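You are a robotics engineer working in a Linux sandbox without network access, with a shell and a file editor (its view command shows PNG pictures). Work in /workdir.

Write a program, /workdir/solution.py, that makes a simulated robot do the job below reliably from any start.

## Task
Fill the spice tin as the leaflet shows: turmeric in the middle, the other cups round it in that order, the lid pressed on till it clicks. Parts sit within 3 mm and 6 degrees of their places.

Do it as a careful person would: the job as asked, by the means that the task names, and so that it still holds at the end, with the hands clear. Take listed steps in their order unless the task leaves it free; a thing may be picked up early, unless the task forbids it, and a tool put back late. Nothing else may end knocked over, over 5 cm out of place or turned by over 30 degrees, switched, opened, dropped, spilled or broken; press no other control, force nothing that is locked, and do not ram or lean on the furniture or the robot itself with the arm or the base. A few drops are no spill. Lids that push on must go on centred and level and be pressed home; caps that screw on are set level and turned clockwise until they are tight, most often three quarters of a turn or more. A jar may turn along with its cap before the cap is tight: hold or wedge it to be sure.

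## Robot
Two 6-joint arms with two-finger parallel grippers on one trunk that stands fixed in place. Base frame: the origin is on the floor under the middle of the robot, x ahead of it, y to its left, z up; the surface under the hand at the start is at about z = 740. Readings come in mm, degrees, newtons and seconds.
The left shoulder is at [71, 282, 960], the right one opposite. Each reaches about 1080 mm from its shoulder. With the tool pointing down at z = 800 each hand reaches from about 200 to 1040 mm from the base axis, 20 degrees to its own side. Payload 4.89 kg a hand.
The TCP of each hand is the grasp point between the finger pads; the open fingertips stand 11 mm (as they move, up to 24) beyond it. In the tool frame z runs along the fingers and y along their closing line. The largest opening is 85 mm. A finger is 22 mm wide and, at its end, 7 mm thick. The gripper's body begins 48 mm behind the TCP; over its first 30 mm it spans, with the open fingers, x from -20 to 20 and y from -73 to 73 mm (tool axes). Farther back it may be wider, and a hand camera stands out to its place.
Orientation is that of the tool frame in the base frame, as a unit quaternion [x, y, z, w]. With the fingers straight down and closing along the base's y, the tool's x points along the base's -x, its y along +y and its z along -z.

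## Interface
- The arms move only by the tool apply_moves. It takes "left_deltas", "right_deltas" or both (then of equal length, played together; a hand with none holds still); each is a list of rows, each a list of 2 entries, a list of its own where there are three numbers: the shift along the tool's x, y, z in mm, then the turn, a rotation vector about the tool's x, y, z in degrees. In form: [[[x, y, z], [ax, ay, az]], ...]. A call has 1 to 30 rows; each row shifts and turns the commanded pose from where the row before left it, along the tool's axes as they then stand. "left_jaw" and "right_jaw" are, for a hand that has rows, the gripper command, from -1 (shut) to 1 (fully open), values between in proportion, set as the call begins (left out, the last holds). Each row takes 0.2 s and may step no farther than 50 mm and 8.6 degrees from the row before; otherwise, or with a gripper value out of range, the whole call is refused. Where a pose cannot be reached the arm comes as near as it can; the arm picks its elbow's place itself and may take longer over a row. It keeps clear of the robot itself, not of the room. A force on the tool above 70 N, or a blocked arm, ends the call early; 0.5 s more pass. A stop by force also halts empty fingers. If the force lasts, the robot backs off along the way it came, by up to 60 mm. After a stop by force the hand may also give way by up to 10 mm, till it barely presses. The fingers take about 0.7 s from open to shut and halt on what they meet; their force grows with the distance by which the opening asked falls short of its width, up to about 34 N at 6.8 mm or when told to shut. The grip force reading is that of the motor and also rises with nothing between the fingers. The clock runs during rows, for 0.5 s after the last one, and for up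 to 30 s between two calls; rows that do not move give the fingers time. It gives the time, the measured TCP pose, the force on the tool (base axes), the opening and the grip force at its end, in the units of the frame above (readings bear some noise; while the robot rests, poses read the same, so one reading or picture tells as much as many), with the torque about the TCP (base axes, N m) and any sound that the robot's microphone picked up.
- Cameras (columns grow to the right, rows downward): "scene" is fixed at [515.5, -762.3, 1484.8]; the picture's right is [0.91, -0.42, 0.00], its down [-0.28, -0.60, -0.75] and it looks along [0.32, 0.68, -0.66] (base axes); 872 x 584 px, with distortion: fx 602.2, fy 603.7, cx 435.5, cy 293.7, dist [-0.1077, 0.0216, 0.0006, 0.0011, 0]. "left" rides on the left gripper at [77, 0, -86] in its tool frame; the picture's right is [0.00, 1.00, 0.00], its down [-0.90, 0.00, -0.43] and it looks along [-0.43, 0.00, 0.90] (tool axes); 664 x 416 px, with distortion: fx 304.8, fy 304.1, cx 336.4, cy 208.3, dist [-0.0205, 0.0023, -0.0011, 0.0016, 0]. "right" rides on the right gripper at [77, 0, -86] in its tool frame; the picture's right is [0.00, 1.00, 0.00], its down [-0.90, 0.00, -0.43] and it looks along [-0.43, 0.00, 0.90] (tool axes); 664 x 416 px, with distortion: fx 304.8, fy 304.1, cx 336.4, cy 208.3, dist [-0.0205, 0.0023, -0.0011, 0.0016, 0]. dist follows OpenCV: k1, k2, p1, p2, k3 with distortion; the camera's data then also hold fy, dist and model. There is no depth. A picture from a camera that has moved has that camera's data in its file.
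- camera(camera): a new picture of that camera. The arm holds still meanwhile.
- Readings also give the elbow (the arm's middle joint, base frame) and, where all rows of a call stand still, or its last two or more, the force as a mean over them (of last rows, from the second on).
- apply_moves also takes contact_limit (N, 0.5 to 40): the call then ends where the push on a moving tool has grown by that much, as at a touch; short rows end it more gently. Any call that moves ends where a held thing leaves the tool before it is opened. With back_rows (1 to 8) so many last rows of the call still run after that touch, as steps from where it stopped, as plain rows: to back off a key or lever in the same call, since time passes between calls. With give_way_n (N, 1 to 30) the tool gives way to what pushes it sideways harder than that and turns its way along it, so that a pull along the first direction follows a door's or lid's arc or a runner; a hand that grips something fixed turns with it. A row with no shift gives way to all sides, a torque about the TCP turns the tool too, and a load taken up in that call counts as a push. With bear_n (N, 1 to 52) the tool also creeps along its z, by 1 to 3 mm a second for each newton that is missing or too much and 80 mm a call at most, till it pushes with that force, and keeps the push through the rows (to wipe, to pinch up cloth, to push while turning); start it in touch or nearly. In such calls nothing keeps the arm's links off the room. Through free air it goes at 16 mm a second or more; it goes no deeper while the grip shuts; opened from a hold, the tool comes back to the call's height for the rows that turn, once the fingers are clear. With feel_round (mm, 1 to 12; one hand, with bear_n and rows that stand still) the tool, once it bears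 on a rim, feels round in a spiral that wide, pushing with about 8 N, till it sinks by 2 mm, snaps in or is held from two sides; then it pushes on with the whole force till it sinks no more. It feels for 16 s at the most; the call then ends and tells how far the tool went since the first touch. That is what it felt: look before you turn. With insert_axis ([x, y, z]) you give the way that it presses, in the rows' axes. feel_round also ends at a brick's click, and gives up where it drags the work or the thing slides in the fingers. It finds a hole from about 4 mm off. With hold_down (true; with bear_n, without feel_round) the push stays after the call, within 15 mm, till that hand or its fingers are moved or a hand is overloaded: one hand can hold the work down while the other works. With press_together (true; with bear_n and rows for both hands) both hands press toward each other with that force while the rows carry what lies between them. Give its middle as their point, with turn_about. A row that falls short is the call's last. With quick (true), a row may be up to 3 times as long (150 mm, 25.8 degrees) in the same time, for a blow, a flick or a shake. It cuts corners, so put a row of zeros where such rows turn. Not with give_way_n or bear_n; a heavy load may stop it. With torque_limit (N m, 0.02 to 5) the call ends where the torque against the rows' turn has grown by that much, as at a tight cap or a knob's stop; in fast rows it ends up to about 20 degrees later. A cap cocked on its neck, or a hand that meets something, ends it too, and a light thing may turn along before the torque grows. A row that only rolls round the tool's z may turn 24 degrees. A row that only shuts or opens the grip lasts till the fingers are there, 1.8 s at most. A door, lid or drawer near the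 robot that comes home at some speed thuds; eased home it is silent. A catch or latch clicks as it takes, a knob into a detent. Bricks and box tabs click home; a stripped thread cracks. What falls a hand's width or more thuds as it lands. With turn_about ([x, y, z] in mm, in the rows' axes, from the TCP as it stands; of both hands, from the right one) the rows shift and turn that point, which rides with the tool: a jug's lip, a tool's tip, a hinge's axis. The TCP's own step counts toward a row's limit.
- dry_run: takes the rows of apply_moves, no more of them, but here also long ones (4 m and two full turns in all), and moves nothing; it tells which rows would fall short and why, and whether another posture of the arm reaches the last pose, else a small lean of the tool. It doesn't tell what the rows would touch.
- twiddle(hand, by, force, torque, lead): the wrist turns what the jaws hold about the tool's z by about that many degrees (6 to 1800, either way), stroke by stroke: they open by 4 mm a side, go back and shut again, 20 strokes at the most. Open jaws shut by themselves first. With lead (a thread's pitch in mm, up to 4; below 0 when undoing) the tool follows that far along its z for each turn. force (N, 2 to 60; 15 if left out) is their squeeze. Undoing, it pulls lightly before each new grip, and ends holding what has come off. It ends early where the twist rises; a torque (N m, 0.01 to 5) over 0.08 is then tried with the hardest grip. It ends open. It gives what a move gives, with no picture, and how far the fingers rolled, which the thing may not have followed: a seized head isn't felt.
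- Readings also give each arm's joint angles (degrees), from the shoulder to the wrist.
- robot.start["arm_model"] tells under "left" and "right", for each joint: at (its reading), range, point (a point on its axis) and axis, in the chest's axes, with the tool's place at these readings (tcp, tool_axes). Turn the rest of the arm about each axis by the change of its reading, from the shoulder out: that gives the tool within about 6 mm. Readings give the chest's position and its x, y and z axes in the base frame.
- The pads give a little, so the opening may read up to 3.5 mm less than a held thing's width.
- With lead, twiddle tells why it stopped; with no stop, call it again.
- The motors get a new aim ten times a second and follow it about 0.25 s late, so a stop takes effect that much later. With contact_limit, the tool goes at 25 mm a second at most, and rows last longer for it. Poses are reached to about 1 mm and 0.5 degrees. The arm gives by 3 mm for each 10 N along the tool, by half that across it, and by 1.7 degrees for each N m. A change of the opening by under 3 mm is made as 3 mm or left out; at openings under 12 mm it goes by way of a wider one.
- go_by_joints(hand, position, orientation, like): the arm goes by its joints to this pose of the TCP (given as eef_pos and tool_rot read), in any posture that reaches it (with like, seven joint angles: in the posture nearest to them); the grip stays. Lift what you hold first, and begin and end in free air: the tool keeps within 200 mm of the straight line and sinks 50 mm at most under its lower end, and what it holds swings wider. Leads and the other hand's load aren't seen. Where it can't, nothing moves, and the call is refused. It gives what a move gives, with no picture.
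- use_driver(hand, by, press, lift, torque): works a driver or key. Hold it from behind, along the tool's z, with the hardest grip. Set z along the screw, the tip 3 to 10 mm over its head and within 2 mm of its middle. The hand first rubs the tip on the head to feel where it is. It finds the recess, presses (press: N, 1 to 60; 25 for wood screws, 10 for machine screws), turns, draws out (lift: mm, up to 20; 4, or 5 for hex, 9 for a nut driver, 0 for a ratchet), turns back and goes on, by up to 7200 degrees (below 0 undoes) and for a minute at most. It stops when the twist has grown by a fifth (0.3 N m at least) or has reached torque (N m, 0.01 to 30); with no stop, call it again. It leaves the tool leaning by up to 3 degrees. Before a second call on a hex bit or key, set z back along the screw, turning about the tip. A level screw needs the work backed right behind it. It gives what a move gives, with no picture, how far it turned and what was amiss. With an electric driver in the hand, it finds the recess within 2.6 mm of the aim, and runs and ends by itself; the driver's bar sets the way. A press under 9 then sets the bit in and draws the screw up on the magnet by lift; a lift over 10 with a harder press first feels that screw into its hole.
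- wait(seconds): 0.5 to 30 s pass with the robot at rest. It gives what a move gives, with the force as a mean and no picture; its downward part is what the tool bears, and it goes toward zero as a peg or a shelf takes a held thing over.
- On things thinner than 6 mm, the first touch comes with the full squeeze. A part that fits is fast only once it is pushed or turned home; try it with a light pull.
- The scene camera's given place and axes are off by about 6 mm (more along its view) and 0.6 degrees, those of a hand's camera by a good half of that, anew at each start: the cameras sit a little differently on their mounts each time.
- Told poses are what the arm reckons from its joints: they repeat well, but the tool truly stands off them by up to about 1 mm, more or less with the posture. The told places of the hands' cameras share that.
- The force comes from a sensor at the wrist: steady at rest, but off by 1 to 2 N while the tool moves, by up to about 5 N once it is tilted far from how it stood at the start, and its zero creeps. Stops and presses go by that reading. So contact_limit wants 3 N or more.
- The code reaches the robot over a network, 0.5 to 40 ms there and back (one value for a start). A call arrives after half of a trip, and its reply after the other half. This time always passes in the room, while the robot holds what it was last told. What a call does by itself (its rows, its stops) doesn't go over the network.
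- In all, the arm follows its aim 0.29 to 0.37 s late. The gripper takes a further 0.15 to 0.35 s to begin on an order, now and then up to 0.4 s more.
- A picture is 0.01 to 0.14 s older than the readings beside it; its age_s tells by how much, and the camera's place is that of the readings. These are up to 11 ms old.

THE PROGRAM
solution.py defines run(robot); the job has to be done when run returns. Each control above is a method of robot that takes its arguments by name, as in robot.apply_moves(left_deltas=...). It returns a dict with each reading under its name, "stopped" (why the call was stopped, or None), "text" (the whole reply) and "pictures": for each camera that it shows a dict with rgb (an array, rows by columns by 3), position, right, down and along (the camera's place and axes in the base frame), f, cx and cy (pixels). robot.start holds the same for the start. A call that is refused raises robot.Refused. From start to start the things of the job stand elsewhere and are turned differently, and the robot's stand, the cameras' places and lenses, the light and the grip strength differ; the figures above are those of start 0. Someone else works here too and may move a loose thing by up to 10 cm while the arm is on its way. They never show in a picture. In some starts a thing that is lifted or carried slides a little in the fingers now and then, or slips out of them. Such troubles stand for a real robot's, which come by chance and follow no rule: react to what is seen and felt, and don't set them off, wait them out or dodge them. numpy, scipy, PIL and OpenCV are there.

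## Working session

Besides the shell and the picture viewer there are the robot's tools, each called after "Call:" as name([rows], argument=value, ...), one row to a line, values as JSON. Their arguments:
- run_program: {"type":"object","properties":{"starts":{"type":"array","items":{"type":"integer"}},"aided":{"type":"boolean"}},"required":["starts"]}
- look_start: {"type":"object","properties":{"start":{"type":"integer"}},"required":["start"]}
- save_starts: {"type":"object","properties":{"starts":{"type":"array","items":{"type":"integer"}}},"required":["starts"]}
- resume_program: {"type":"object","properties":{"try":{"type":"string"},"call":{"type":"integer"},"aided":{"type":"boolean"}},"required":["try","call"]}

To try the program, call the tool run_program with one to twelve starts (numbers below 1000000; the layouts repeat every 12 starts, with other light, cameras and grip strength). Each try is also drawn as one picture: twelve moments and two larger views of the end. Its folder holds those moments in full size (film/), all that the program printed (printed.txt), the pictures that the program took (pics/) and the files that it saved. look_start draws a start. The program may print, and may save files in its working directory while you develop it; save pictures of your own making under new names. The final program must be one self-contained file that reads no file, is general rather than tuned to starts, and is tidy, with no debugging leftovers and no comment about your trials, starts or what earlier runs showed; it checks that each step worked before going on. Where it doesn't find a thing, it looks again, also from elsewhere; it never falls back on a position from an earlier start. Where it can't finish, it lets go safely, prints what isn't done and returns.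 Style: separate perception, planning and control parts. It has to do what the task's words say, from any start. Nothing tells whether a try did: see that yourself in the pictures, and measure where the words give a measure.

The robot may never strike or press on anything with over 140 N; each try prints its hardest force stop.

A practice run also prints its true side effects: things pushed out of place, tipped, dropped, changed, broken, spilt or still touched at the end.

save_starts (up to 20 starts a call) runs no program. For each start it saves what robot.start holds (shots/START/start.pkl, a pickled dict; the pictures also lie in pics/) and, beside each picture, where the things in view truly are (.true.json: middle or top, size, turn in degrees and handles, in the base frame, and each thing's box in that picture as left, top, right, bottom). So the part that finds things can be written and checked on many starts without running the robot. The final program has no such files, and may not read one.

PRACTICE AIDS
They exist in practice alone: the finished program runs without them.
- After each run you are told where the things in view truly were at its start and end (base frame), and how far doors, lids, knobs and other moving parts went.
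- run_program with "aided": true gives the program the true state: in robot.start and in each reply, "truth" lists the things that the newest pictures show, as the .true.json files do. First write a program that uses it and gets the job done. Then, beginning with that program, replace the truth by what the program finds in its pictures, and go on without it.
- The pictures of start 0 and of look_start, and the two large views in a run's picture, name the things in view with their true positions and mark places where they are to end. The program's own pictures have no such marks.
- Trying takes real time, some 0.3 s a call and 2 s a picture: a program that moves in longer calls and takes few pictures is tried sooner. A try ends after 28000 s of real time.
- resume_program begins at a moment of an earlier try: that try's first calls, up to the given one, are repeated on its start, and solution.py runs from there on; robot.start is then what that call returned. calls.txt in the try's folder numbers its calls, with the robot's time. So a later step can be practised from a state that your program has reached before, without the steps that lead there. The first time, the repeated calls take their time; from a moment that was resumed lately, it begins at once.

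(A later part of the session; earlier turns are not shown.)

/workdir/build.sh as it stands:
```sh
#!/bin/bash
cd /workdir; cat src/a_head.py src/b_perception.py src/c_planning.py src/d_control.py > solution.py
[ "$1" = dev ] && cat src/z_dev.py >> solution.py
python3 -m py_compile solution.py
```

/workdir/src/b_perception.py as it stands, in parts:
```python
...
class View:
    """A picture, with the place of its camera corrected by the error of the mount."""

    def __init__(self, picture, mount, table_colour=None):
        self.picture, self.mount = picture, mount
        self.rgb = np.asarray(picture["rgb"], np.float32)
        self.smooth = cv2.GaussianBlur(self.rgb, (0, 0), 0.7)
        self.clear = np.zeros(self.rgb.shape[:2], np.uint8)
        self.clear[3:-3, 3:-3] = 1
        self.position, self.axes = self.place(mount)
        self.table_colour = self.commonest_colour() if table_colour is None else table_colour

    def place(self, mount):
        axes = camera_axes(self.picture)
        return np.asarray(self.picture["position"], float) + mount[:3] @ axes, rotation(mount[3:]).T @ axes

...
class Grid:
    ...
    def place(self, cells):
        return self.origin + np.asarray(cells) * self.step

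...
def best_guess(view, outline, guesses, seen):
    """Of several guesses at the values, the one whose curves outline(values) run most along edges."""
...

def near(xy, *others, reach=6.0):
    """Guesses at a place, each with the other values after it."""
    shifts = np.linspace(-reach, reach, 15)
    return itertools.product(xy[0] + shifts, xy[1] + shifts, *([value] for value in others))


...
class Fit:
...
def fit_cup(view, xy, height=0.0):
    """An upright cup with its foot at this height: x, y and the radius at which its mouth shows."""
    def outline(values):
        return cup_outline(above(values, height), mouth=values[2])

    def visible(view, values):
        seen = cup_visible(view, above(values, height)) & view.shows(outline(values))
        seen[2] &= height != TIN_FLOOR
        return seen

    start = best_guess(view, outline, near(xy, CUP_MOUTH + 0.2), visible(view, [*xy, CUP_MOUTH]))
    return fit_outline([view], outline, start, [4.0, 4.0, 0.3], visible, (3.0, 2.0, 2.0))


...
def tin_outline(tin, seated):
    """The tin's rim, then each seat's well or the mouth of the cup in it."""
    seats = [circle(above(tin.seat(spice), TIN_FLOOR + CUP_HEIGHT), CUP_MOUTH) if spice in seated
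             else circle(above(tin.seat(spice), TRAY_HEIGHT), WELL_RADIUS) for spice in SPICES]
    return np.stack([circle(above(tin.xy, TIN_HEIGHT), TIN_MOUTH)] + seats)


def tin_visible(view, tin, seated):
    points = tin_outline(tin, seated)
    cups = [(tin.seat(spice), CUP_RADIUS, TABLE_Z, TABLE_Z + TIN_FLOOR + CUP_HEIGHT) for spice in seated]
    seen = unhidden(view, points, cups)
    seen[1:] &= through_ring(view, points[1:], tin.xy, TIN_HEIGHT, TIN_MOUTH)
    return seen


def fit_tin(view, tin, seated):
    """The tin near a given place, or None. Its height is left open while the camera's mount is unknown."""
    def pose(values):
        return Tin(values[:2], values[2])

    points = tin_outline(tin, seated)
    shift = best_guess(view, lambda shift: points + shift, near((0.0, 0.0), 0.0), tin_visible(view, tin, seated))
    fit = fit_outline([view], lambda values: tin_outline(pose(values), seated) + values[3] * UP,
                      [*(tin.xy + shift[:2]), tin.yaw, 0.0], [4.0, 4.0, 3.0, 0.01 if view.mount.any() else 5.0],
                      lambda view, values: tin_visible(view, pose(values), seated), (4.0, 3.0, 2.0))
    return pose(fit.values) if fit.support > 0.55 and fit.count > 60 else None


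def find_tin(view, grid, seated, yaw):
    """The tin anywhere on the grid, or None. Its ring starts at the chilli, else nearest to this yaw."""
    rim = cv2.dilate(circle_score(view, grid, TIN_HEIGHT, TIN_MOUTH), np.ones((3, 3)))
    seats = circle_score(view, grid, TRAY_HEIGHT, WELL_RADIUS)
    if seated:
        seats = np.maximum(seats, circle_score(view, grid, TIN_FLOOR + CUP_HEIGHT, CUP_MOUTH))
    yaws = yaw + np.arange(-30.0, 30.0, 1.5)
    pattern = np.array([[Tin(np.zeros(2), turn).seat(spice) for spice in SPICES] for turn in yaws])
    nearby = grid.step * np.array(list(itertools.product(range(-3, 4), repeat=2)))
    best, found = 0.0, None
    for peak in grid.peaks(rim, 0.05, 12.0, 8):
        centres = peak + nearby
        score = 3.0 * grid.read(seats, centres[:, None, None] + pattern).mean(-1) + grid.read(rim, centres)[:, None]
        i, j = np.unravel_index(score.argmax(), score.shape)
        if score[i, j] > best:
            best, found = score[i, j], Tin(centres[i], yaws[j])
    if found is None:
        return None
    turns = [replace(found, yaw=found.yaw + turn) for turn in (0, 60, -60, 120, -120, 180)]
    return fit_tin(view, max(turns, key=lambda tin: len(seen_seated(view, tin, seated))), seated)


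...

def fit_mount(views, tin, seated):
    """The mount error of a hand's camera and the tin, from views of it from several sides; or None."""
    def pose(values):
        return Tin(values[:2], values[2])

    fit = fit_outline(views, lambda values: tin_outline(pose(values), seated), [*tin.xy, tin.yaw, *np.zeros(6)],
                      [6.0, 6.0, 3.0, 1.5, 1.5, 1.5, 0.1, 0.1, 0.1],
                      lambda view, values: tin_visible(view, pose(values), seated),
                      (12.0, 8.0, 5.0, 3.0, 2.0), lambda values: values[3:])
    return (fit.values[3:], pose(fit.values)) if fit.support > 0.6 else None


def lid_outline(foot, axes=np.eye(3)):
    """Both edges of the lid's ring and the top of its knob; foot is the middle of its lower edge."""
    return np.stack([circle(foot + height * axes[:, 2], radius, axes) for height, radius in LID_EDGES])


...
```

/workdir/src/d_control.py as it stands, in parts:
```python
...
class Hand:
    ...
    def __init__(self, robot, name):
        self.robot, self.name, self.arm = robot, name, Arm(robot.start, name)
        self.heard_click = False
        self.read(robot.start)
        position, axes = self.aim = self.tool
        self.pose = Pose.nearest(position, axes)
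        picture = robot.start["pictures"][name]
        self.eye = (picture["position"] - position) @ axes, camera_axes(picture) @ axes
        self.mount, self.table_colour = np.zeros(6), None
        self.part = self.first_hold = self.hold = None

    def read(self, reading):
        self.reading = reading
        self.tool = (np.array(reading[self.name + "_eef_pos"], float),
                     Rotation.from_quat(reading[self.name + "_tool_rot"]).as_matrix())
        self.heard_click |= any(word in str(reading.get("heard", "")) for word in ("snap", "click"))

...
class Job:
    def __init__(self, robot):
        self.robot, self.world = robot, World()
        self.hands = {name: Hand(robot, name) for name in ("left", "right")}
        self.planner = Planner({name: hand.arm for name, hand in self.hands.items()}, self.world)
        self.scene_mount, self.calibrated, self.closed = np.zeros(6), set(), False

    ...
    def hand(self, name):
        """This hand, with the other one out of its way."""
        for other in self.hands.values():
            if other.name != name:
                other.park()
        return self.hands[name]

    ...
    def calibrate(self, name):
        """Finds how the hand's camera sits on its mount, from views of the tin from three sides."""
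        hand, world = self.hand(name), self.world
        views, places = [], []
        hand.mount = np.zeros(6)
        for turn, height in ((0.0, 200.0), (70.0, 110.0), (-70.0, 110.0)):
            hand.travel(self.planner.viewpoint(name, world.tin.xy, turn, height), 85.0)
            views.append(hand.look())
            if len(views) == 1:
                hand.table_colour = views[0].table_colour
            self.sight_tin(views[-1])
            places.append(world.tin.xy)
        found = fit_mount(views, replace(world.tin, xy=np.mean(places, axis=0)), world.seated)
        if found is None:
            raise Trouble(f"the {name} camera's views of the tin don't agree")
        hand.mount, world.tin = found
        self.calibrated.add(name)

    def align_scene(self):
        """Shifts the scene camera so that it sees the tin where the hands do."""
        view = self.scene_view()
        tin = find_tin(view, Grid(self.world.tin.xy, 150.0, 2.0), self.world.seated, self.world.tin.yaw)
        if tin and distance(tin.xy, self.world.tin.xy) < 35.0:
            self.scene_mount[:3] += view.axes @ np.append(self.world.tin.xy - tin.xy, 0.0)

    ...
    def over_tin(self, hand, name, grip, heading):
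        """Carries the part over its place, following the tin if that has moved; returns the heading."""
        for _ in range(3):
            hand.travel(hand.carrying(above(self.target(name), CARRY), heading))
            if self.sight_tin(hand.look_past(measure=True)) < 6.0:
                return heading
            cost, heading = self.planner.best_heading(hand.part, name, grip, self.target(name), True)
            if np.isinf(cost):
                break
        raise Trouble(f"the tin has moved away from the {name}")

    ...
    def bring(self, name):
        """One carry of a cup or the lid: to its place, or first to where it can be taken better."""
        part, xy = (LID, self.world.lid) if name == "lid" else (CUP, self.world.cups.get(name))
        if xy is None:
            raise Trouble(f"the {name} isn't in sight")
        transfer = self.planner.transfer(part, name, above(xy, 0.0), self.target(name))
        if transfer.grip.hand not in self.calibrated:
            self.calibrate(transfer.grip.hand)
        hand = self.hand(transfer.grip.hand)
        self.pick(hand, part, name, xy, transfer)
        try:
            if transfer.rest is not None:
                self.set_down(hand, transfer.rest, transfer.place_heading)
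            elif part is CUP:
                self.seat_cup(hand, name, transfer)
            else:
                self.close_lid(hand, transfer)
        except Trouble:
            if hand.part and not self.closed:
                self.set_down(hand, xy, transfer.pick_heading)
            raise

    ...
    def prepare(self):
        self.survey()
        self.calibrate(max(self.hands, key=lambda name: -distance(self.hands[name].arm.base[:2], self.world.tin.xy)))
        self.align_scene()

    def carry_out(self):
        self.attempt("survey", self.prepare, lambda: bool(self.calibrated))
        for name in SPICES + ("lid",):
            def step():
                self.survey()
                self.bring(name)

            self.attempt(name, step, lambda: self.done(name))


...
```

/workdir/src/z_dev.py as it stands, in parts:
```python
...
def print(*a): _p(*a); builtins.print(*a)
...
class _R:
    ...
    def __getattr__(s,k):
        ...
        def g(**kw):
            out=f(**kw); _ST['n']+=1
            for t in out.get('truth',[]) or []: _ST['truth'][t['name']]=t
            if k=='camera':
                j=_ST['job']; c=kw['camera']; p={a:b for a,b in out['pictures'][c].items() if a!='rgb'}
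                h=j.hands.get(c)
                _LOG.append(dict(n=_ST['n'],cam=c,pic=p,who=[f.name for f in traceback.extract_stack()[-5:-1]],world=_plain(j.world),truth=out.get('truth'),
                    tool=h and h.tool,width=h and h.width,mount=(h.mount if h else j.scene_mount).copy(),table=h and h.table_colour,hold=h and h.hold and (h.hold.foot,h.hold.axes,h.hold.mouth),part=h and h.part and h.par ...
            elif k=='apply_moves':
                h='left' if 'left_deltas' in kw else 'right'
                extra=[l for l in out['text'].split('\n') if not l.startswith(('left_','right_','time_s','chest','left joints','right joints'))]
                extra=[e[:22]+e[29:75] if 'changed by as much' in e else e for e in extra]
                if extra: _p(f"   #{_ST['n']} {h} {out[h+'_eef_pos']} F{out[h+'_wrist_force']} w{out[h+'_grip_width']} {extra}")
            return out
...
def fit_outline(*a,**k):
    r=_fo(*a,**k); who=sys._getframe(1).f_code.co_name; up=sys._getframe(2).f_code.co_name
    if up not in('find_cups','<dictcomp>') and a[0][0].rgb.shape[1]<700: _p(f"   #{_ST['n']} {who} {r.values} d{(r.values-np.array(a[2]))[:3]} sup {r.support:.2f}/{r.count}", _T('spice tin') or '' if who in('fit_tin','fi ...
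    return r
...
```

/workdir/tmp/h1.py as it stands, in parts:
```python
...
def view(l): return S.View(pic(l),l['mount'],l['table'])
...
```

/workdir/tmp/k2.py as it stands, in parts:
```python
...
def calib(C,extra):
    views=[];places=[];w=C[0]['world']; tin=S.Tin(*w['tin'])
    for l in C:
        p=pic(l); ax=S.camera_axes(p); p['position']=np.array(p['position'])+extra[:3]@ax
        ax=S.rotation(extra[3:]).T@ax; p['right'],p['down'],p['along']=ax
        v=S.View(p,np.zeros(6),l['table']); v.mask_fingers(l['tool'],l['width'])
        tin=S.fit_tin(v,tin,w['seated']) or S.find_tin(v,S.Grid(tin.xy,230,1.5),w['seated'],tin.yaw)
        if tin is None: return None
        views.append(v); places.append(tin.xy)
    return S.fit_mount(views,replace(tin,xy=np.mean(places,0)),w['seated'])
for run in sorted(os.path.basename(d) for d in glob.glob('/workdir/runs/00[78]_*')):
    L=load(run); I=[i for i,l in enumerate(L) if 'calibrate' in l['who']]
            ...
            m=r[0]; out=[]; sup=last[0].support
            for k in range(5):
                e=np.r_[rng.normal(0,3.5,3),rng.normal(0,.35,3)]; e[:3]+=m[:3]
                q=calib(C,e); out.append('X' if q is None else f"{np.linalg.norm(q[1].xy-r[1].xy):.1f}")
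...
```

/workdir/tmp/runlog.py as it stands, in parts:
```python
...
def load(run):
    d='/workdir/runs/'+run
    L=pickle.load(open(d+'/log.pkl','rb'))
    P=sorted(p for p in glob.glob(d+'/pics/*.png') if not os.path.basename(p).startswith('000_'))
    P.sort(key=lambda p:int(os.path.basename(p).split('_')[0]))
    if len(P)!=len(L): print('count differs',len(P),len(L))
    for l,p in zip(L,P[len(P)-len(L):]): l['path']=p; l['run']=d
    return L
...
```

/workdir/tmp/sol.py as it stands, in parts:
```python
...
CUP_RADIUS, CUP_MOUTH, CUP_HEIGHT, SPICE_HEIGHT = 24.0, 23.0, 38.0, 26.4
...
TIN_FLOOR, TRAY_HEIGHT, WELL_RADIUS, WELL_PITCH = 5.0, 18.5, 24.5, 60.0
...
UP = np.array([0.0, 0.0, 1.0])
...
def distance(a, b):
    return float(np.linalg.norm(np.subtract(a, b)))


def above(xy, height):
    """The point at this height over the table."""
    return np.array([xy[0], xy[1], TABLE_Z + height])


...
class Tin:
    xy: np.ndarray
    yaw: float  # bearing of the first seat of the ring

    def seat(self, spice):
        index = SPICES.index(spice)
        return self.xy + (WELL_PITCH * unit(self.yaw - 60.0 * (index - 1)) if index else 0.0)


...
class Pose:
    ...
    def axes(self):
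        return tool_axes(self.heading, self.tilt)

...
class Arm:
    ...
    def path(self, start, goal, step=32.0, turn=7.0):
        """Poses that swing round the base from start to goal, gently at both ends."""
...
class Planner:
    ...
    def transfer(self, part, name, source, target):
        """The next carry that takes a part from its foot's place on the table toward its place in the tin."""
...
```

```bash
cd /workdir && python3 - <<'EOF'
def edit(p,pairs):
    s=open(p).read()
    for a,b in pairs:
        assert s.count(a)==1,(s.count(a),a)
        s=s.replace(a,b)
    open(p,'w').write(s)
edit('src/b_perception.py',[
('''    """A picture, with the place of its camera corrected by the error of the mount."""''','''    """A picture, with the place of its camera corrected by the error of the mount, where that is known."""'''),
("self.picture, self.mount = picture, mount","self.picture, self.calibrated = picture, mount is not None"),
("self.position, self.axes = self.place(mount)\n","self.position, self.axes = self.place(mount if self.calibrated else np.zeros(6))\n"),
('''def near(xy, *others, reach=6.0):
    """Guesses at a place, each with the other values after it."""
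    shifts = np.linspace(-reach, reach, 15)
    return itertools.product(xy[0] + shifts, xy[1] + shifts, *([value] for value in others))
''','''def near(xy, thirds):
    """Guesses at a place, each with each of the third values."""
    shifts = np.linspace(-6.0, 6.0, 15)
    return itertools.product(xy[0] + shifts, xy[1] + shifts, thirds)
'''),
("near(xy, CUP_MOUTH + 0.2)","near(xy, [CUP_MOUTH + 0.2])"),
('''    points = tin_outline(tin, seated)
    shift = best_guess(view, lambda shift: points + shift, near((0.0, 0.0), 0.0), tin_visible(view, tin, seated))
    fit = fit_outline([view], lambda values: tin_outline(pose(values), seated) + values[3] * UP,
                      [*(tin.xy + shift[:2]), tin.yaw, 0.0], [4.0, 4.0, 3.0, 0.01 if view.mount.any() else 5.0],
''','''    points, ray = tin_outline(tin, seated), view.position - above(tin.xy, TRAY_HEIGHT)
    shifts = near((0.0, 0.0), [0.0] if view.calibrated else np.arange(-12.0, 13.0, 3.0))
    x, y, rise = best_guess(view, lambda shift: points + shift,
                            np.array(list(shifts)) @ [[1, 0, 0], [0, 1, 0], ray / ray[2]], tin_visible(view, tin, seated))
    fit = fit_outline([view], lambda values: tin_outline(pose(values), seated) + values[3] * UP,
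                      [*(tin.xy + (x, y)), tin.yaw, rise], [4.0, 4.0, 3.0, 0.01 if view.calibrated else 5.0],
'''),
])
edit('src/d_control.py',[
("self.mount, self.table_colour = np.zeros(6), None","self.mount = self.table_colour = None"),
("self.scene_mount, self.calibrated, self.closed = np.zeros(6), set(), False","self.scene_mount, self.closed = np.zeros(6), False"),
("        hand.mount = np.zeros(6)\n","        hand.mount = None\n"),
("        self.calibrated.add(name)\n",""),
('''        if transfer.grip.hand not in self.calibrated:
            self.calibrate(transfer.grip.hand)
''',''),
('''        self.calibrate(max(self.hands, key=lambda name: -distance(self.hands[name].arm.base[:2], self.world.tin.xy)))
        self.align_scene()
''','''        for name, hand in self.hands.items():
            if hand.mount is None:
                self.calibrate(name)
        self.align_scene()
'''),
('''lambda: bool(self.calibrated))''','''lambda: all(hand.mount is not None for hand in self.hands.values()))'''),
])
edit('src/z_dev.py',[("mount=(h.mount if h else j.scene_mount).copy()","mount=copy.copy(h.mount if h else j.scene_mount)")])
EOF
./build.sh && cp solution.py tmp/sol.py && sed -i "s/S.View(p,np.zeros(6)/S.View(p,None/; s/runs\/00\[78\]_\*/runs\/009_*/; s/normal(0,3.5,3)/normal(0,4.5,3)/" tmp/k2.py && time python3 tmp/k2.py
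```

```text
009_start22 left [-0.99  1.65 -4.35 -0.06  0.02  0.01] [838.5  112.23] 0.96 [839.0, 113.0] ['0.1', '0.0', '0.0', '0.1', 'X']
009_start25 left [-1.54  0.11  0.39  0.02 -0.02 -0.  ] [800.28   4.33] 0.98 [801.0, 5.0] ['3.8', '0.1', '0.0', '0.1', '0.1']
009_start25 right [ 4.23  1.13 -1.89 -0.01  0.09  0.01] [799.75   5.03] 0.96 [801.0, 5.0] ['0.1', '0.1', '0.1', '0.1', '0.1']
009_start28 left [-0.96  3.22 -0.87 -0.09 -0.04 -0.01] [858.52  84.22] 0.97 [858.0, 84.0] ['0.1', '0.1', '0.1', '0.0', '0.1']
009_start28 right [ 3.43  3.34  1.13 -0.08  0.09  0.  ] [859.08  83.27] 0.90 [858.0, 84.0] ['X', '0.2', '0.3', '0.1', '0.5']
009_start34 left [-1.75  2.62  4.82 -0.03 -0.02 -0.  ] [839.45 113.26] 0.97 [839.0, 113.0] ['0.1', '0.1', '0.2', '0.0', '0.1']
009_start34 right [ 0.83  2.89 -0.84 -0.06  0.04  0.  ] [839.92 112.73] 0.89 [839.0, 113.0] ['0.4', '0.5', 'X', '0.4', '0.1']
009_start37 left [-0.74  1.48 -1.89 -0.02 -0.04 -0.01] [800.03   5.71] 0.97 [801.0, 5.0] ['0.0', '0.0', '0.1', '0.1', '0.1']
009_start37 right [-0.63 -0.58 -6.63 -0.01 -0.06 -0.01] [800.78   4.95] 0.91 [801.0, 5.0] ['0.1', '0.1', '0.0', '0.2', '0.1']
009_start40 left [-0.18  1.43  4.72 -0.09 -0.01 -0.  ] [857.59  84.15] 0.95 [858.0, 84.0] ['0.3', '0.1', '0.0', '0.0', '0.2']
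009_start40 right [-0.8   0.18 -3.18 -0.06 -0.05 -0.01] [857.9   84.82] 0.89 [858.0, 84.0] ['0.2', '0.5', '0.1', '2.0', '0.3']
009_start46 left [ 0.22 -1.82  4.09 -0.01 -0.    0.  ] [837.78 112.18] 0.95 [839.0, 113.0] ['0.1', '0.1', '0.1', '0.1', '0.1']
009_start46 right [-3.2   0.97  6.51 -0.06 -0.04 -0.02] [838.52 112.9 ] 0.86 [839.0, 113.0] ['0.4', '0.8', '0.3', '0.4', '0.3']
009_start46 right [-3.13  0.84  6.46 -0.05 -0.05 -0.01] [838.55 112.79] 0.86 [839.0, 113.0] ['0.5', '0.1', '0.1', 'X', '0.0']
009_start46 right [-3.17  0.79  6.55 -0.05 -0.04 -0.01] [838.46 112.89] 0.87 [839.0, 113.0] ['0.1', '0.4', '0.1', '0.3', '0.6']
009_start47 FAIL 0.23599748269351795
009_start47 right [-0.19 -3.89  4.56  0.03  0.06  0.  ] [830.17 -67.45] 0.92 [829.0, -66.0] ['0.0', '0.1', '0.0', '0.0', '0.0']
009_start47 left [ 2.61  2.57 -1.19 -0.06  0.04  0.01] [829.67 -66.29] 0.98 [829.0, -66.0] ['0.3', '0.2', '0.3', '0.1', '0.1']
009_start49 left [-0.05 -0.45  2.56 -0.03  0.02  0.01] [800.8    4.41] 0.98 [801.0, 5.0] ['0.1', '0.1', 'X', '0.1', '0.1']
009_start49 right [ 1.41 -1.09 -5.43  0.03  0.05  0.  ] [801.19   4.21] 0.91 [801.0, 5.0] ['0.1', '0.1', '0.2', '0.2', '0.1']
009_start52 left [-0.05  1.23  4.86 -0.03  0.02  0.01] [858.15  83.84] 0.96 [858.0, 84.0] ['0.1', '0.1', '0.1', '0.1', '0.1']
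009_start52 right [ 2.92 -1.09 -6.26 -0.05  0.03  0.  ] [858.12  83.68] 0.84 [858.0, 84.0] ['0.6', '0.8', '0.2', '0.2', '0.3']
009_start7 left [-0.47 -1.94 -1.72  0.09  0.   -0.01] [873.9   20.55] 0.98 [874.0, 20.0] ['0.2', '0.0', '0.1', '0.1', '0.2']
009_start7 right [ 2.11 -0.55  5.82 -0.02  0.05  0.01] [873.55  20.53] 0.91 [874.0, 20.0] ['0.3', '0.3', '0.3', '0.4', '0.6']
009_start9 left [-2.37  2.1  -4.92 -0.05  0.01 -0.  ] [659.62 106.87] 0.97 [661.0, 106.0] ['0.1', '0.1', 'X', '0.1', '0.1']
009_start9 right [ 1.08 -0.07 -1.81  0.02  0.03 -0.  ] [660.77 106.8 ] 0.91 [661.0, 106.0] ['0.1', '0.2', '0.1', '0.0', '0.1']
real	2m11.909s
user	1m57.325s
sys	0m11.243s
```

```bash
cd /workdir && cat > tmp/ed.py <<'EOF'
def edit(p,pairs):
    s=open(p).read()
    for a,b in pairs:
        assert s.count(a)==1,(s.count(a),a)
        s=s.replace(a,b)
    open(p,'w').write(s)
def between(p,a,b,new):
    s=open(p).read(); i=s.index(a); j=s.index(b,i) if b else len(s)
    open(p,'w').write(s[:i]+new+s[j:])
EOF
python3 - <<'EOF'
import sys; sys.path.insert(0,'tmp')
from ed import *
edit('src/a_head.py',[("    yaw: float  # bearing of the first seat of the ring\n","    yaw: float  # bearing of the first seat of the ring\n    rise: float = 0.0  # how far over the table it seems to stand, to a camera whose mount is unknown\n")])
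between('src/b_perception.py','def fit_tin(view','def find_tin(view','''def fit_tin(view, tin, seated):
    """The tin near a given place, or None."""
    def pose(values):
        return Tin(values[:2], *values[2:])

    points, ray = tin_outline(tin, seated), view.position - above(tin.xy, TRAY_HEIGHT)
    shifts = near((0.0, 0.0), [0.0] if view.calibrated else np.arange(-12.0, 13.0, 3.0))
    shifts = np.array(list(shifts)) @ [[1.0, 0.0, 0.0], [0.0, 1.0, 0.0], ray / ray[2]]
    x, y, rise = best_guess(view, lambda shift: points + shift, shifts, tin_visible(view, tin, seated))
    fit = fit_outline([view], lambda values: tin_outline(pose(values), seated) + values[3] * UP,
                      [*(tin.xy + (x, y)), tin.yaw, rise], [4.0, 4.0, 3.0, 0.01 if view.calibrated else 5.0],
                      lambda view, values: tin_visible(view, pose(values), seated), (4.0, 3.0, 2.0))
    return pose(fit.values) if fit.support > 0.55 and fit.count > 60 else None


''')
between('src/b_perception.py','def fit_mount(views','def lid_outline(','''def fit_mount(views, tins, seated):
    """The mount error of a hand's camera and the tin, from how that seems to stand from several sides; or None."""
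    def pose(values):
        return Tin(values[:2], values[2])

    effect = np.concatenate([np.hstack([np.eye(3)[:, :2], -view.axes.T]) for view in views])
    x, y, *shift = np.linalg.lstsq(effect, np.concatenate([[*tin.xy, tin.rise] for tin in tins]), rcond=None)[0]
    fit = fit_outline(views, lambda values: tin_outline(pose(values), seated), [x, y, tins[-1].yaw, *shift, 0, 0, 0],
                      [6.0, 6.0, 3.0, 1.5, 1.5, 1.5, 0.1, 0.1, 0.1],
                      lambda view, values: tin_visible(view, pose(values), seated), mount=lambda values: values[3:])
    return (fit.values[3:], pose(fit.values)) if fit.support > 0.7 else None


''')
edit('src/d_control.py',[("views, places = [], []","views, tins = [], []"),("places.append(world.tin.xy)","tins.append(world.tin)"),
("fit_mount(views, replace(world.tin, xy=np.mean(places, axis=0)), world.seated)","fit_mount(views, tins, world.seated)")])
edit('tmp/k2.py',[("places.append(tin.xy)","places.append(tin)"),("replace(tin,xy=np.mean(places,0))","places"),("range(5)","range(3)")])
EOF
./build.sh && cp solution.py tmp/sol.py && time python3 tmp/k2.py
```

```text
009_start22 left [-1.05  1.85 -4.81 -0.04  0.03  0.01] [838.51 112.22] 0.97 [839.0, 113.0] ['0.1', '0.0', '0.0']
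009_start25 left [-1.63  0.11  0.43  0.02 -0.    0.  ] [800.28   4.33] 0.98 [801.0, 5.0] ['0.1', '0.0', '0.1']
009_start25 right [ 4.51  1.22 -2.08  0.    0.03  0.  ] [799.76   5.07] 0.96 [801.0, 5.0] ['0.1', '0.0', '0.0']
009_start28 left [-1.04  3.47 -1.   -0.05 -0.03 -0.01] [858.53  84.21] 0.97 [858.0, 84.0] ['0.1', '0.1', '0.1']
009_start28 right [ 3.67  3.51  1.19 -0.04  0.04 -0.  ] [859.07  83.3 ] 0.89 [858.0, 84.0] ['0.5', '0.2', '0.1']
009_start34 left [-1.87  2.81  4.92  0.01  0.    0.  ] [839.46 113.25] 0.97 [839.0, 113.0] ['0.1', '0.1', '0.1']
009_start34 right [ 0.88  3.1  -0.96 -0.02  0.02  0.  ] [839.98 112.75] 0.89 [839.0, 113.0] ['0.3', '0.3', '0.6']
009_start37 left [-0.83  1.65 -2.31 -0.   -0.03 -0.01] [800.05   5.69] 0.98 [801.0, 5.0] ['0.0', '0.0', '0.1']
009_start37 right [-0.69 -0.45 -7.61 -0.03 -0.05 -0.01] [800.76   4.95] 0.94 [801.0, 5.0] ['0.0', '0.0', '0.1']
009_start40 left [-0.19  1.5   5.07 -0.06 -0.01 -0.  ] [857.6   84.16] 0.96 [858.0, 84.0] ['0.2', '0.0', '0.1']
009_start40 right [-0.83  0.25 -3.4  -0.05 -0.05 -0.01] [857.95  84.87] 0.89 [858.0, 84.0] ['0.3', '0.4', '0.1']
009_start46 left [ 0.24 -1.96  4.38 -0.03 -0.01  0.  ] [837.76 112.2 ] 0.97 [839.0, 113.0] ['0.1', '0.1', '0.0']
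009_start46 right [-3.3   0.94  7.15 -0.05 -0.01 -0.01] [838.48 112.85] 0.87 [839.0, 113.0] ['0.3', '0.3', '0.6']
009_start46 right [-3.24  0.81  7.02 -0.04 -0.02 -0.01] [838.5  112.74] 0.86 [839.0, 113.0] ['0.3', '0.4', '0.0']
009_start46 right [-3.28  0.76  7.21 -0.05 -0.   -0.  ] [838.42 112.85] 0.87 [839.0, 113.0] ['0.1', '0.1', '0.4']
009_start47 FAIL 0.22382445141065832
009_start47 right [-0.19 -4.25  5.03 -0.02  0.06  0.  ] [830.15 -67.45] 0.94 [829.0, -66.0] ['X', '0.1', '0.0']
009_start47 left [ 2.78  2.78 -1.32 -0.02  0.   -0.  ] [829.69 -66.3 ] 0.98 [829.0, -66.0] ['0.1', '0.2', '0.0']
009_start49 left [-0.04 -0.5   2.75 -0.03  0.02  0.01] [800.8    4.41] 0.98 [801.0, 5.0] ['0.0', '0.1', '0.1']
009_start49 right [ 1.51 -1.06 -5.99  0.02  0.03  0.  ] [801.17   4.21] 0.94 [801.0, 5.0] ['0.0', '0.1', '0.0']
009_start52 left [-0.03  1.3   5.21 -0.01  0.02  0.01] [858.15  83.84] 0.96 [858.0, 84.0] ['0.0', '0.1', '0.1']
009_start52 right [ 3.11 -1.05 -6.7  -0.05 -0.01  0.  ] [858.19  83.74] 0.84 [858.0, 84.0] ['0.3', '0.7', '0.2']
009_start7 left [-0.5  -2.07 -1.88  0.06  0.01 -0.01] [873.88  20.54] 0.98 [874.0, 20.0] ['0.1', '0.1', '0.1']
009_start7 right [ 2.26 -0.65  6.19 -0.03  0.03  0.01] [873.5   20.48] 0.91 [874.0, 20.0] ['0.0', '0.0', '0.0']
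009_start9 left [-2.52  2.34 -5.45 -0.02  0.03  0.  ] [659.62 106.85] 0.98 [661.0, 106.0] ['0.1', '0.0', '0.1']
009_start9 right [ 1.15 -0.07 -1.94  0.02  0.01 -0.  ] [660.76 106.78] 0.90 [661.0, 106.0] ['0.1', '0.1', '0.1']
real	1m17.141s
user	1m10.361s
sys	0m6.151s
```

```bash
cd /workdir && cat > tmp/slips.py <<'EOF'
import sys,glob,re,pickle,numpy as np
np.set_printoptions(precision=0,suppress=True)
for d in sorted(sum([glob.glob(f'/workdir/runs/{p}*') for p in sys.argv[1:]],[])):
    try: T=open(d+'/dev.txt').read().split('\n')
    except FileNotFoundError: continue
    L=None; plan=None
    for i,l in enumerate(T):
        m=re.match(r"#(\d+) PLAN (\w+) \[\s*([-\d.]+)\s+([-\d.]+)\s*\].*tilt=([-\d.]+)",l)
        if m: plan=m
        if 'has left the fingers' in l:
            L=L or pickle.load(open(d+'/log.pkl','rb'))
            n=int(re.search(r"#(\d+)",T[i-1])[1]); nm=plan[2]
            nxt=[x for x in L if x['n']>n and x['truth'] and any(nm in t['name'] for t in x['truth'])]
            if not nxt: print(d[-14:],nm,'not seen'); continue
            t=[t for t in nxt[0]['truth'] if nm in t['name']][0]; tin=nxt[0]['world']['tin'][0]; c=np.array(t['centre']); p=np.array([float(plan[3]),float(plan[4])])
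            print(d.split('/')[-1],nm,'tilt',plan[5],'moved %.0f'%np.hypot(*(c[:2]-p)),'of %.0f'%np.hypot(*(p-tin)),'to tin %.0f'%np.hypot(*(c[:2]-tin)),'z',c[2],'tilt',t['tilt'],'|',T[i-1][-110:])
EOF
python3 tmp/slips.py 007 008 009; ./build.sh dev
```

```text
008_start1 salt tilt 8.0 moved 41 of 312 to tin 272 z 759.0 tilt 0 | 6.4 ['stopped in row 6 (left hand): the held thing left the tool; the commanded pose is now the measured one']
008_start1 lentil tilt -15.0 moved 64 of 190 to tin 128 z 759.0 tilt 0 | .5 ['stopped in row 14 (left hand): the held thing left the tool; the commanded pose is now the measured one']
008_start10 salt tilt 0.0 moved 14 of 271 to tin 273 z 759.0 tilt 0 | 9.7 ['stopped in row 5 (left hand): the held thing left the tool; the commanded pose is now the measured one']
008_start10 lid tilt 8.0 moved 3 of 280 to tin 281 z 757.0 tilt 0 | .0 ['stopped in row 6 (right hand): the held thing left the tool; the commanded pose is now the measured one']
009_start22 turmeric tilt 0.0 moved 13 of 266 to tin 277 z 759.0 tilt 0 | 1.2 ['stopped in row 5 (left hand): the held thing left the tool; the commanded pose is now the measured one']
009_start22 mustard tilt -15.0 moved 16 of 371 to tin 383 z 759.0 tilt 0 | 9.9 ['stopped in row 5 (left hand): the held thing left the tool; the commanded pose is now the measured one']
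009_start28 turmeric tilt 0.0 moved 29 of 203 to tin 175 z 759.0 tilt 0 | 6.7 ['stopped in row 6 (left hand): the held thing left the tool; the commanded pose is now the measured one']
009_start40 mustard tilt 0.0 moved 111 of 240 to tin 142 z 759.0 tilt 0 | .1 ['stopped in row 10 (left hand): the held thing left the tool; the commanded pose is now the measured one']
009_start52 turmeric tilt 0.0 moved 23 of 201 to tin 198 z 759.0 tilt 0 | 0.7 ['stopped in row 5 (left hand): the held thing left the tool; the commanded pose is now the measured one']
```

Call:
run_program(starts=[58,61,64,70,73,76,82,85,88,94,97,100], aided=true)

```text
start 58: the program ran to its end; ended at 357 s after 190 calls; force stops 0; side effects: none; picture: runs/010_start58/film.png
truly, at the start (base frame, mm): spice tin middle [839.0, 113.0, 764.0], turned -89.0 degrees; turmeric cup middle [741.0, 363.0, 759.0], turned 31.0 degrees; chilli cup middle [577.0, 144.0, 759.0], turned -92.0 degrees; salt cup middle [835.0, 394.0, 759.0], turned -3.0 degrees; mustard cup middle [1024.0, 441.0, 759.0], turned -102.0 degrees; lentil cup middle [1057.0, 365.0, 759.0], turned -5.0 degrees; fennel cup middle [941.0, 398.0, 759.0], turned 36.0 degrees; cumin cup middle [910.0, 288.0, 759.0], turned -97.0 degrees; spice tin lid middle [850.0, -176.0, 757.0], turned 144.0 degrees
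truly, at the end (base frame, mm): spice tin middle [839.0, 113.0, 764.0], turned -89.0 degrees; turmeric cup middle [838.0, 113.0, 764.0], turned 11.0 degrees; chilli cup middle [899.0, 114.0, 764.0], turned -89.0 degrees; salt cup middle [870.0, 61.0, 764.0], turned -79.0 degrees; mustard cup middle [809.0, 60.0, 764.0], turned -38.0 degrees; lentil cup middle [779.0, 113.0, 764.0], turned -9.0 degrees; fennel cup middle [807.0, 164.0, 764.0], turned 132.0 degrees; cumin cup middle [867.0, 165.0, 764.0], turned -37.0 degrees; spice tin lid middle [839.0, 113.0, 796.0], turned 164.0 degrees
The tin is filled and its lid has clicked.

start 61: the program ran to its end; ended at 393 s after 212 calls; force stops 0; side effects: none; picture: runs/010_start61/film.png
truly, at the start (base frame, mm): spice tin middle [801.0, 5.0, 764.0], turned -88.0 degrees; turmeric cup middle [691.0, 251.0, 759.0], turned -127.0 degrees; chilli cup middle [1008.0, -78.0, 759.0], turned -99.0 degrees; salt cup middle [792.0, 313.0, 759.0], turned 48.0 degrees; mustard cup middle [954.0, 308.0, 759.0], turned 172.0 degrees; lentil cup middle [950.0, 117.0, 759.0], turned -64.0 degrees; fennel cup middle [849.0, 400.0, 759.0], turned -162.0 degrees; cumin cup middle [775.0, 157.0, 759.0], turned 166.0 degrees; spice tin lid middle [907.0, -331.0, 757.0], turned -75.0 degrees
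truly, at the end (base frame, mm): spice tin middle [801.0, 5.0, 764.0], turned -88.0 degrees; turmeric cup middle [801.0, 5.0, 764.0], turned -160.0 degrees; chilli cup middle [860.0, 7.0, 764.0], turned -147.0 degrees; salt cup middle [833.0, -45.0, 764.0], turned -25.0 degrees; mustard cup middle [773.0, -48.0, 764.0], turned 48.0 degrees; lentil cup middle [741.0, 2.0, 764.0], turned 5.0 degrees; fennel cup middle [769.0, 56.0, 764.0], turned -64.0 degrees; cumin cup middle [829.0, 58.0, 764.0], turned -102.0 degrees; spice tin lid middle [801.0, 5.0, 796.0], turned -51.0 degrees
turmeric: the turmeric isn't where it was
cumin: the cup has left the fingers
The tin is filled and its lid has clicked.

start 64: the program ran to its end; ended at 348 s after 189 calls; force stops 0; side effects: none; picture: runs/010_start64/film.png
truly, at the start (base frame, mm): spice tin middle [858.0, 84.0, 764.0], turned -98.0 degrees; turmeric cup middle [656.0, 93.0, 759.0], turned -173.0 degrees; chilli cup middle [655.0, 304.0, 759.0], turned 60.0 degrees; salt cup middle [909.0, 276.0, 759.0], turned -31.0 degrees; mustard cup middle [801.0, 318.0, 759.0], turned 88.0 degrees; lentil cup middle [1020.0, 324.0, 759.0], turned -20.0 degrees; fennel cup middle [880.0, 417.0, 759.0], turned -122.0 degrees; cumin cup middle [628.0, 199.0, 759.0], turned 107.0 degrees; spice tin lid middle [886.0, -224.0, 757.0], turned -117.0 degrees
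truly, at the end (base frame, mm): spice tin middle [858.0, 84.0, 764.0], turned -98.0 degrees; turmeric cup middle [858.0, 84.0, 764.0], turned -169.0 degrees; chilli cup middle [918.0, 76.0, 764.0], turned 48.0 degrees; salt cup middle [881.0, 29.0, 764.0], turned -111.0 degrees; mustard cup middle [821.0, 36.0, 764.0], turned -52.0 degrees; lentil cup middle [799.0, 93.0, 764.0], turned -37.0 degrees; fennel cup middle [835.0, 140.0, 764.0], turned -34.0 degrees; cumin cup middle [895.0, 131.0, 764.0], turned 167.0 degrees; spice tin lid middle [858.0, 84.0, 796.0], turned -97.0 degrees
The tin is filled and its lid has clicked.

start 70: the program ran to its end; ended at 356 s after 198 calls; force stops 0; side effects: none; picture: runs/010_start70/film.png
truly, at the start (base frame, mm): spice tin middle [839.0, 113.0, 764.0], turned -89.0 degrees; turmeric cup middle [740.0, 363.0, 759.0], turned 31.0 degrees; chilli cup middle [577.0, 145.0, 759.0], turned -92.0 degrees; salt cup middle [834.0, 394.0, 759.0], turned -3.0 degrees; mustard cup middle [1024.0, 442.0, 759.0], turned -102.0 degrees; lentil cup middle [1057.0, 366.0, 759.0], turned -5.0 degrees; fennel cup middle [941.0, 399.0, 759.0], turned 36.0 degrees; cumin cup middle [910.0, 288.0, 759.0], turned -97.0 degrees; spice tin lid middle [850.0, -176.0, 757.0], turned 144.0 degrees
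truly, at the end (base frame, mm): spice tin middle [768.0, 131.0, 764.0], turned -88.0 degrees; turmeric cup middle [768.0, 130.0, 764.0], turned 11.0 degrees; chilli cup middle [828.0, 133.0, 764.0], turned -84.0 degrees; salt cup middle [800.0, 80.0, 764.0], turned -76.0 degrees; mustard cup middle [739.0, 77.0, 764.0], turned -34.0 degrees; lentil cup middle [708.0, 129.0, 764.0], turned -9.0 degrees; fennel cup middle [735.0, 182.0, 764.0], turned 132.0 degrees; cumin cup middle [797.0, 184.0, 764.0], turned -32.0 degrees; spice tin lid middle [768.0, 131.0, 796.0], turned 164.0 degrees
survey: the left camera's views of the tin don't agree
The tin is filled and its lid has clicked.

start 73: the program ran to its end; ended at 397 s after 219 calls; force stops 0; side effects: none; picture: runs/010_start73/film.png
truly, at the start (base frame, mm): spice tin middle [801.0, 5.0, 764.0], turned -88.0 degrees; turmeric cup middle [691.0, 251.0, 759.0], turned -127.0 degrees; chilli cup middle [1008.0, -78.0, 759.0], turned -99.0 degrees; salt cup middle [792.0, 313.0, 759.0], turned 48.0 degrees; mustard cup middle [954.0, 308.0, 759.0], turned 172.0 degrees; lentil cup middle [950.0, 117.0, 759.0], turned -64.0 degrees; fennel cup middle [849.0, 400.0, 759.0], turned -162.0 degrees; cumin cup middle [775.0, 157.0, 759.0], turned 166.0 degrees; spice tin lid middle [907.0, -331.0, 757.0], turned -75.0 degrees
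truly, at the end (base frame, mm): spice tin middle [801.0, 5.0, 764.0], turned -88.0 degrees; turmeric cup middle [802.0, 4.0, 764.0], turned -143.0 degrees; chilli cup middle [861.0, 6.0, 764.0], turned -147.0 degrees; salt cup middle [833.0, -46.0, 764.0], turned -25.0 degrees; mustard cup middle [773.0, -48.0, 764.0], turned 48.0 degrees; lentil cup middle [741.0, 2.0, 764.0], turned 4.0 degrees; fennel cup middle [768.0, 56.0, 764.0], turned -60.0 degrees; cumin cup middle [829.0, 57.0, 764.0], turned -100.0 degrees; spice tin lid middle [801.0, 5.0, 796.0], turned -51.0 degrees
The tin is filled and its lid has clicked.

start 76: the program ran to its end; ended at 357 s after 198 calls; force stops 0; side effects: none; picture: runs/010_start76/film.png
truly, at the start (base frame, mm): spice tin middle [858.0, 84.0, 764.0], turned -98.0 degrees; turmeric cup middle [656.0, 93.0, 759.0], turned -173.0 degrees; chilli cup middle [655.0, 304.0, 759.0], turned 60.0 degrees; salt cup middle [909.0, 276.0, 759.0], turned -31.0 degrees; mustard cup middle [801.0, 318.0, 759.0], turned 88.0 degrees; lentil cup middle [1020.0, 324.0, 759.0], turned -20.0 degrees; fennel cup middle [880.0, 417.0, 759.0], turned -122.0 degrees; cumin cup middle [628.0, 199.0, 759.0], turned 107.0 degrees; spice tin lid middle [886.0, -224.0, 757.0], turned -117.0 degrees
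truly, at the end (base frame, mm): spice tin middle [858.0, 84.0, 764.0], turned -98.0 degrees; turmeric cup middle [859.0, 84.0, 764.0], turned -158.0 degrees; chilli cup middle [918.0, 76.0, 764.0], turned 48.0 degrees; salt cup middle [880.0, 28.0, 764.0], turned -111.0 degrees; mustard cup middle [822.0, 37.0, 764.0], turned -52.0 degrees; lentil cup middle [799.0, 92.0, 764.0], turned -37.0 degrees; fennel cup middle [836.0, 139.0, 764.0], turned -34.0 degrees; cumin cup middle [895.0, 131.0, 764.0], turned 167.0 degrees; spice tin lid middle [858.0, 84.0, 796.0], turned -97.0 degrees
turmeric: the fingers didn't close on the turmeric
The tin is filled and its lid has clicked.

start 82: the program ran to its end; ended at 355 s after 190 calls; force stops 0; side effects: none; picture: runs/010_start82/film.png
truly, at the start (base frame, mm): spice tin middle [839.0, 113.0, 764.0], turned -89.0 degrees; turmeric cup middle [741.0, 363.0, 759.0], turned 31.0 degrees; chilli cup middle [577.0, 144.0, 759.0], turned -92.0 degrees; salt cup middle [835.0, 394.0, 759.0], turned -3.0 degrees; mustard cup middle [1024.0, 441.0, 759.0], turned -102.0 degrees; lentil cup middle [1057.0, 365.0, 759.0], turned -5.0 degrees; fennel cup middle [941.0, 398.0, 759.0], turned 36.0 degrees; cumin cup middle [910.0, 288.0, 759.0], turned -97.0 degrees; spice tin lid middle [850.0, -176.0, 757.0], turned 144.0 degrees
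truly, at the end (base frame, mm): spice tin middle [839.0, 113.0, 764.0], turned -89.0 degrees; turmeric cup middle [840.0, 113.0, 764.0], turned 11.0 degrees; chilli cup middle [900.0, 113.0, 764.0], turned -89.0 degrees; salt cup middle [870.0, 61.0, 764.0], turned -81.0 degrees; mustard cup middle [810.0, 60.0, 764.0], turned -29.0 degrees; lentil cup middle [779.0, 113.0, 764.0], turned -10.0 degrees; fennel cup middle [809.0, 165.0, 764.0], turned 131.0 degrees; cumin cup middle [869.0, 165.0, 764.0], turned -36.0 degrees; spice tin lid middle [839.0, 113.0, 796.0], turned 165.0 degrees
The tin is filled and its lid has clicked.

start 85: the program ran to its end; ended at 392 s after 201 calls; force stops 0; side effects: none; picture: runs/010_start85/film.png
truly, at the start (base frame, mm): spice tin middle [801.0, 5.0, 764.0], turned -88.0 degrees; turmeric cup middle [691.0, 252.0, 759.0], turned -126.0 degrees; chilli cup middle [1008.0, -77.0, 759.0], turned -99.0 degrees; salt cup middle [791.0, 314.0, 759.0], turned 48.0 degrees; mustard cup middle [954.0, 308.0, 759.0], turned 172.0 degrees; lentil cup middle [950.0, 117.0, 759.0], turned -64.0 degrees; fennel cup middle [849.0, 400.0, 759.0], turned -162.0 degrees; cumin cup middle [775.0, 157.0, 759.0], turned 166.0 degrees; spice tin lid middle [907.0, -331.0, 757.0], turned -75.0 degrees
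truly, at the end (base frame, mm): spice tin middle [801.0, 5.0, 764.0], turned -88.0 degrees; turmeric cup middle [801.0, 5.0, 764.0], turned -142.0 degrees; chilli cup middle [861.0, 8.0, 764.0], turned -148.0 degrees; salt cup middle [833.0, -45.0, 764.0], turned -24.0 degrees; mustard cup middle [773.0, -49.0, 764.0], turned 48.0 degrees; lentil cup middle [741.0, 2.0, 764.0], turned 4.0 degrees; fennel cup middle [769.0, 56.0, 764.0], turned -61.0 degrees; cumin cup middle [828.0, 58.0, 764.0], turned -101.0 degrees; spice tin lid middle [801.0, 5.0, 796.0], turned -56.0 degrees
lid: the fingers didn't close on the lid
The tin is filled and its lid has clicked.

start 88: the program ran to its end; ended at 338 s after 189 calls; force stops 0; side effects: none; picture: runs/010_start88/film.png
truly, at the start (base frame, mm): spice tin middle [858.0, 84.0, 764.0], turned -98.0 degrees; turmeric cup middle [655.0, 93.0, 759.0], turned -173.0 degrees; chilli cup middle [655.0, 304.0, 759.0], turned 60.0 degrees; salt cup middle [909.0, 276.0, 759.0], turned -31.0 degrees; mustard cup middle [801.0, 318.0, 759.0], turned 88.0 degrees; lentil cup middle [1020.0, 324.0, 759.0], turned -20.0 degrees; fennel cup middle [880.0, 417.0, 759.0], turned -122.0 degrees; cumin cup middle [628.0, 200.0, 759.0], turned 107.0 degrees; spice tin lid middle [886.0, -223.0, 757.0], turned -117.0 degrees
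truly, at the end (base frame, mm): spice tin middle [858.0, 84.0, 764.0], turned -98.0 degrees; turmeric cup middle [859.0, 84.0, 764.0], turned -169.0 degrees; chilli cup middle [918.0, 76.0, 764.0], turned 49.0 degrees; salt cup middle [881.0, 30.0, 764.0], turned -111.0 degrees; mustard cup middle [821.0, 36.0, 764.0], turned -51.0 degrees; lentil cup middle [799.0, 93.0, 764.0], turned -36.0 degrees; fennel cup middle [836.0, 140.0, 764.0], turned -34.0 degrees; cumin cup middle [895.0, 132.0, 764.0], turned 166.0 degrees; spice tin lid middle [858.0, 84.0, 796.0], turned -98.0 degrees
The tin is filled and its lid has clicked.

start 94: the program ran to its end; ended at 371 s after 195 calls; force stops 0; side effects: none; picture: runs/010_start94/film.png
truly, at the start (base frame, mm): spice tin middle [839.0, 113.0, 764.0], turned -89.0 degrees; turmeric cup middle [740.0, 363.0, 759.0], turned 31.0 degrees; chilli cup middle [577.0, 145.0, 759.0], turned -92.0 degrees; salt cup middle [834.0, 394.0, 759.0], turned -3.0 degrees; mustard cup middle [1024.0, 442.0, 759.0], turned -102.0 degrees; lentil cup middle [1057.0, 366.0, 759.0], turned -5.0 degrees; fennel cup middle [941.0, 399.0, 759.0], turned 36.0 degrees; cumin cup middle [910.0, 288.0, 759.0], turned -97.0 degrees; spice tin lid middle [850.0, -176.0, 757.0], turned 144.0 degrees
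truly, at the end (base frame, mm): spice tin middle [839.0, 113.0, 764.0], turned -89.0 degrees; turmeric cup middle [839.0, 113.0, 764.0], turned 11.0 degrees; chilli cup middle [899.0, 114.0, 764.0], turned -88.0 degrees; salt cup middle [870.0, 61.0, 764.0], turned -79.0 degrees; mustard cup middle [810.0, 60.0, 764.0], turned -29.0 degrees; lentil cup middle [780.0, 113.0, 764.0], turned -9.0 degrees; fennel cup middle [808.0, 165.0, 764.0], turned 142.0 degrees; cumin cup middle [868.0, 166.0, 764.0], turned -37.0 degrees; spice tin lid middle [839.0, 113.0, 796.0], turned 164.0 degrees
fennel: the fennel isn't where it was
The tin is filled and its lid has clicked.

start 97: the program ran to its end; ended at 359 s after 190 calls; force stops 0; side effects: none; picture: runs/010_start97/film.png
truly, at the start (base frame, mm): spice tin middle [801.0, 5.0, 764.0], turned -88.0 degrees; turmeric cup middle [691.0, 251.0, 759.0], turned -127.0 degrees; chilli cup middle [1008.0, -78.0, 759.0], turned -99.0 degrees; salt cup middle [792.0, 313.0, 759.0], turned 48.0 degrees; mustard cup middle [954.0, 308.0, 759.0], turned 172.0 degrees; lentil cup middle [950.0, 117.0, 759.0], turned -64.0 degrees; fennel cup middle [849.0, 400.0, 759.0], turned -162.0 degrees; cumin cup middle [775.0, 157.0, 759.0], turned 166.0 degrees; spice tin lid middle [907.0, -331.0, 757.0], turned -75.0 degrees
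truly, at the end (base frame, mm): spice tin middle [801.0, 5.0, 764.0], turned -88.0 degrees; turmeric cup middle [801.0, 5.0, 764.0], turned -142.0 degrees; chilli cup middle [861.0, 8.0, 764.0], turned -147.0 degrees; salt cup middle [833.0, -46.0, 764.0], turned -25.0 degrees; mustard cup middle [774.0, -48.0, 764.0], turned 48.0 degrees; lentil cup middle [742.0, 2.0, 764.0], turned -60.0 degrees; fennel cup middle [769.0, 55.0, 764.0], turned -61.0 degrees; cumin cup middle [829.0, 59.0, 764.0], turned -100.0 degrees; spice tin lid middle [801.0, 5.0, 796.0], turned -51.0 degrees
The tin is filled and its lid has clicked.

start 100: the program ran to its end; ended at 366 s after 198 calls; force stops 0; side effects: none; picture: runs/010_start100/film.png
truly, at the start (base frame, mm): spice tin middle [858.0, 84.0, 764.0], turned -98.0 degrees; turmeric cup middle [655.0, 93.0, 759.0], turned -173.0 degrees; chilli cup middle [655.0, 304.0, 759.0], turned 60.0 degrees; salt cup middle [909.0, 276.0, 759.0], turned -31.0 degrees; mustard cup middle [801.0, 318.0, 759.0], turned 88.0 degrees; lentil cup middle [1020.0, 324.0, 759.0], turned -20.0 degrees; fennel cup middle [880.0, 417.0, 759.0], turned -122.0 degrees; cumin cup middle [628.0, 200.0, 759.0], turned 107.0 degrees; spice tin lid middle [886.0, -223.0, 757.0], turned -117.0 degrees
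truly, at the end (base frame, mm): spice tin middle [858.0, 84.0, 764.0], turned -98.0 degrees; turmeric cup middle [858.0, 84.0, 764.0], turned -169.0 degrees; chilli cup middle [917.0, 76.0, 764.0], turned 48.0 degrees; salt cup middle [881.0, 29.0, 764.0], turned -111.0 degrees; mustard cup middle [821.0, 36.0, 764.0], turned -51.0 degrees; lentil cup middle [799.0, 93.0, 764.0], turned -37.0 degrees; fennel cup middle [834.0, 139.0, 764.0], turned -38.0 degrees; cumin cup middle [894.0, 131.0, 764.0], turned 166.0 degrees; spice tin lid middle [858.0, 84.0, 796.0], turned -98.0 degrees
fennel: the fingers didn't close on the fennel
The tin is filled and its lid has clicked.
```

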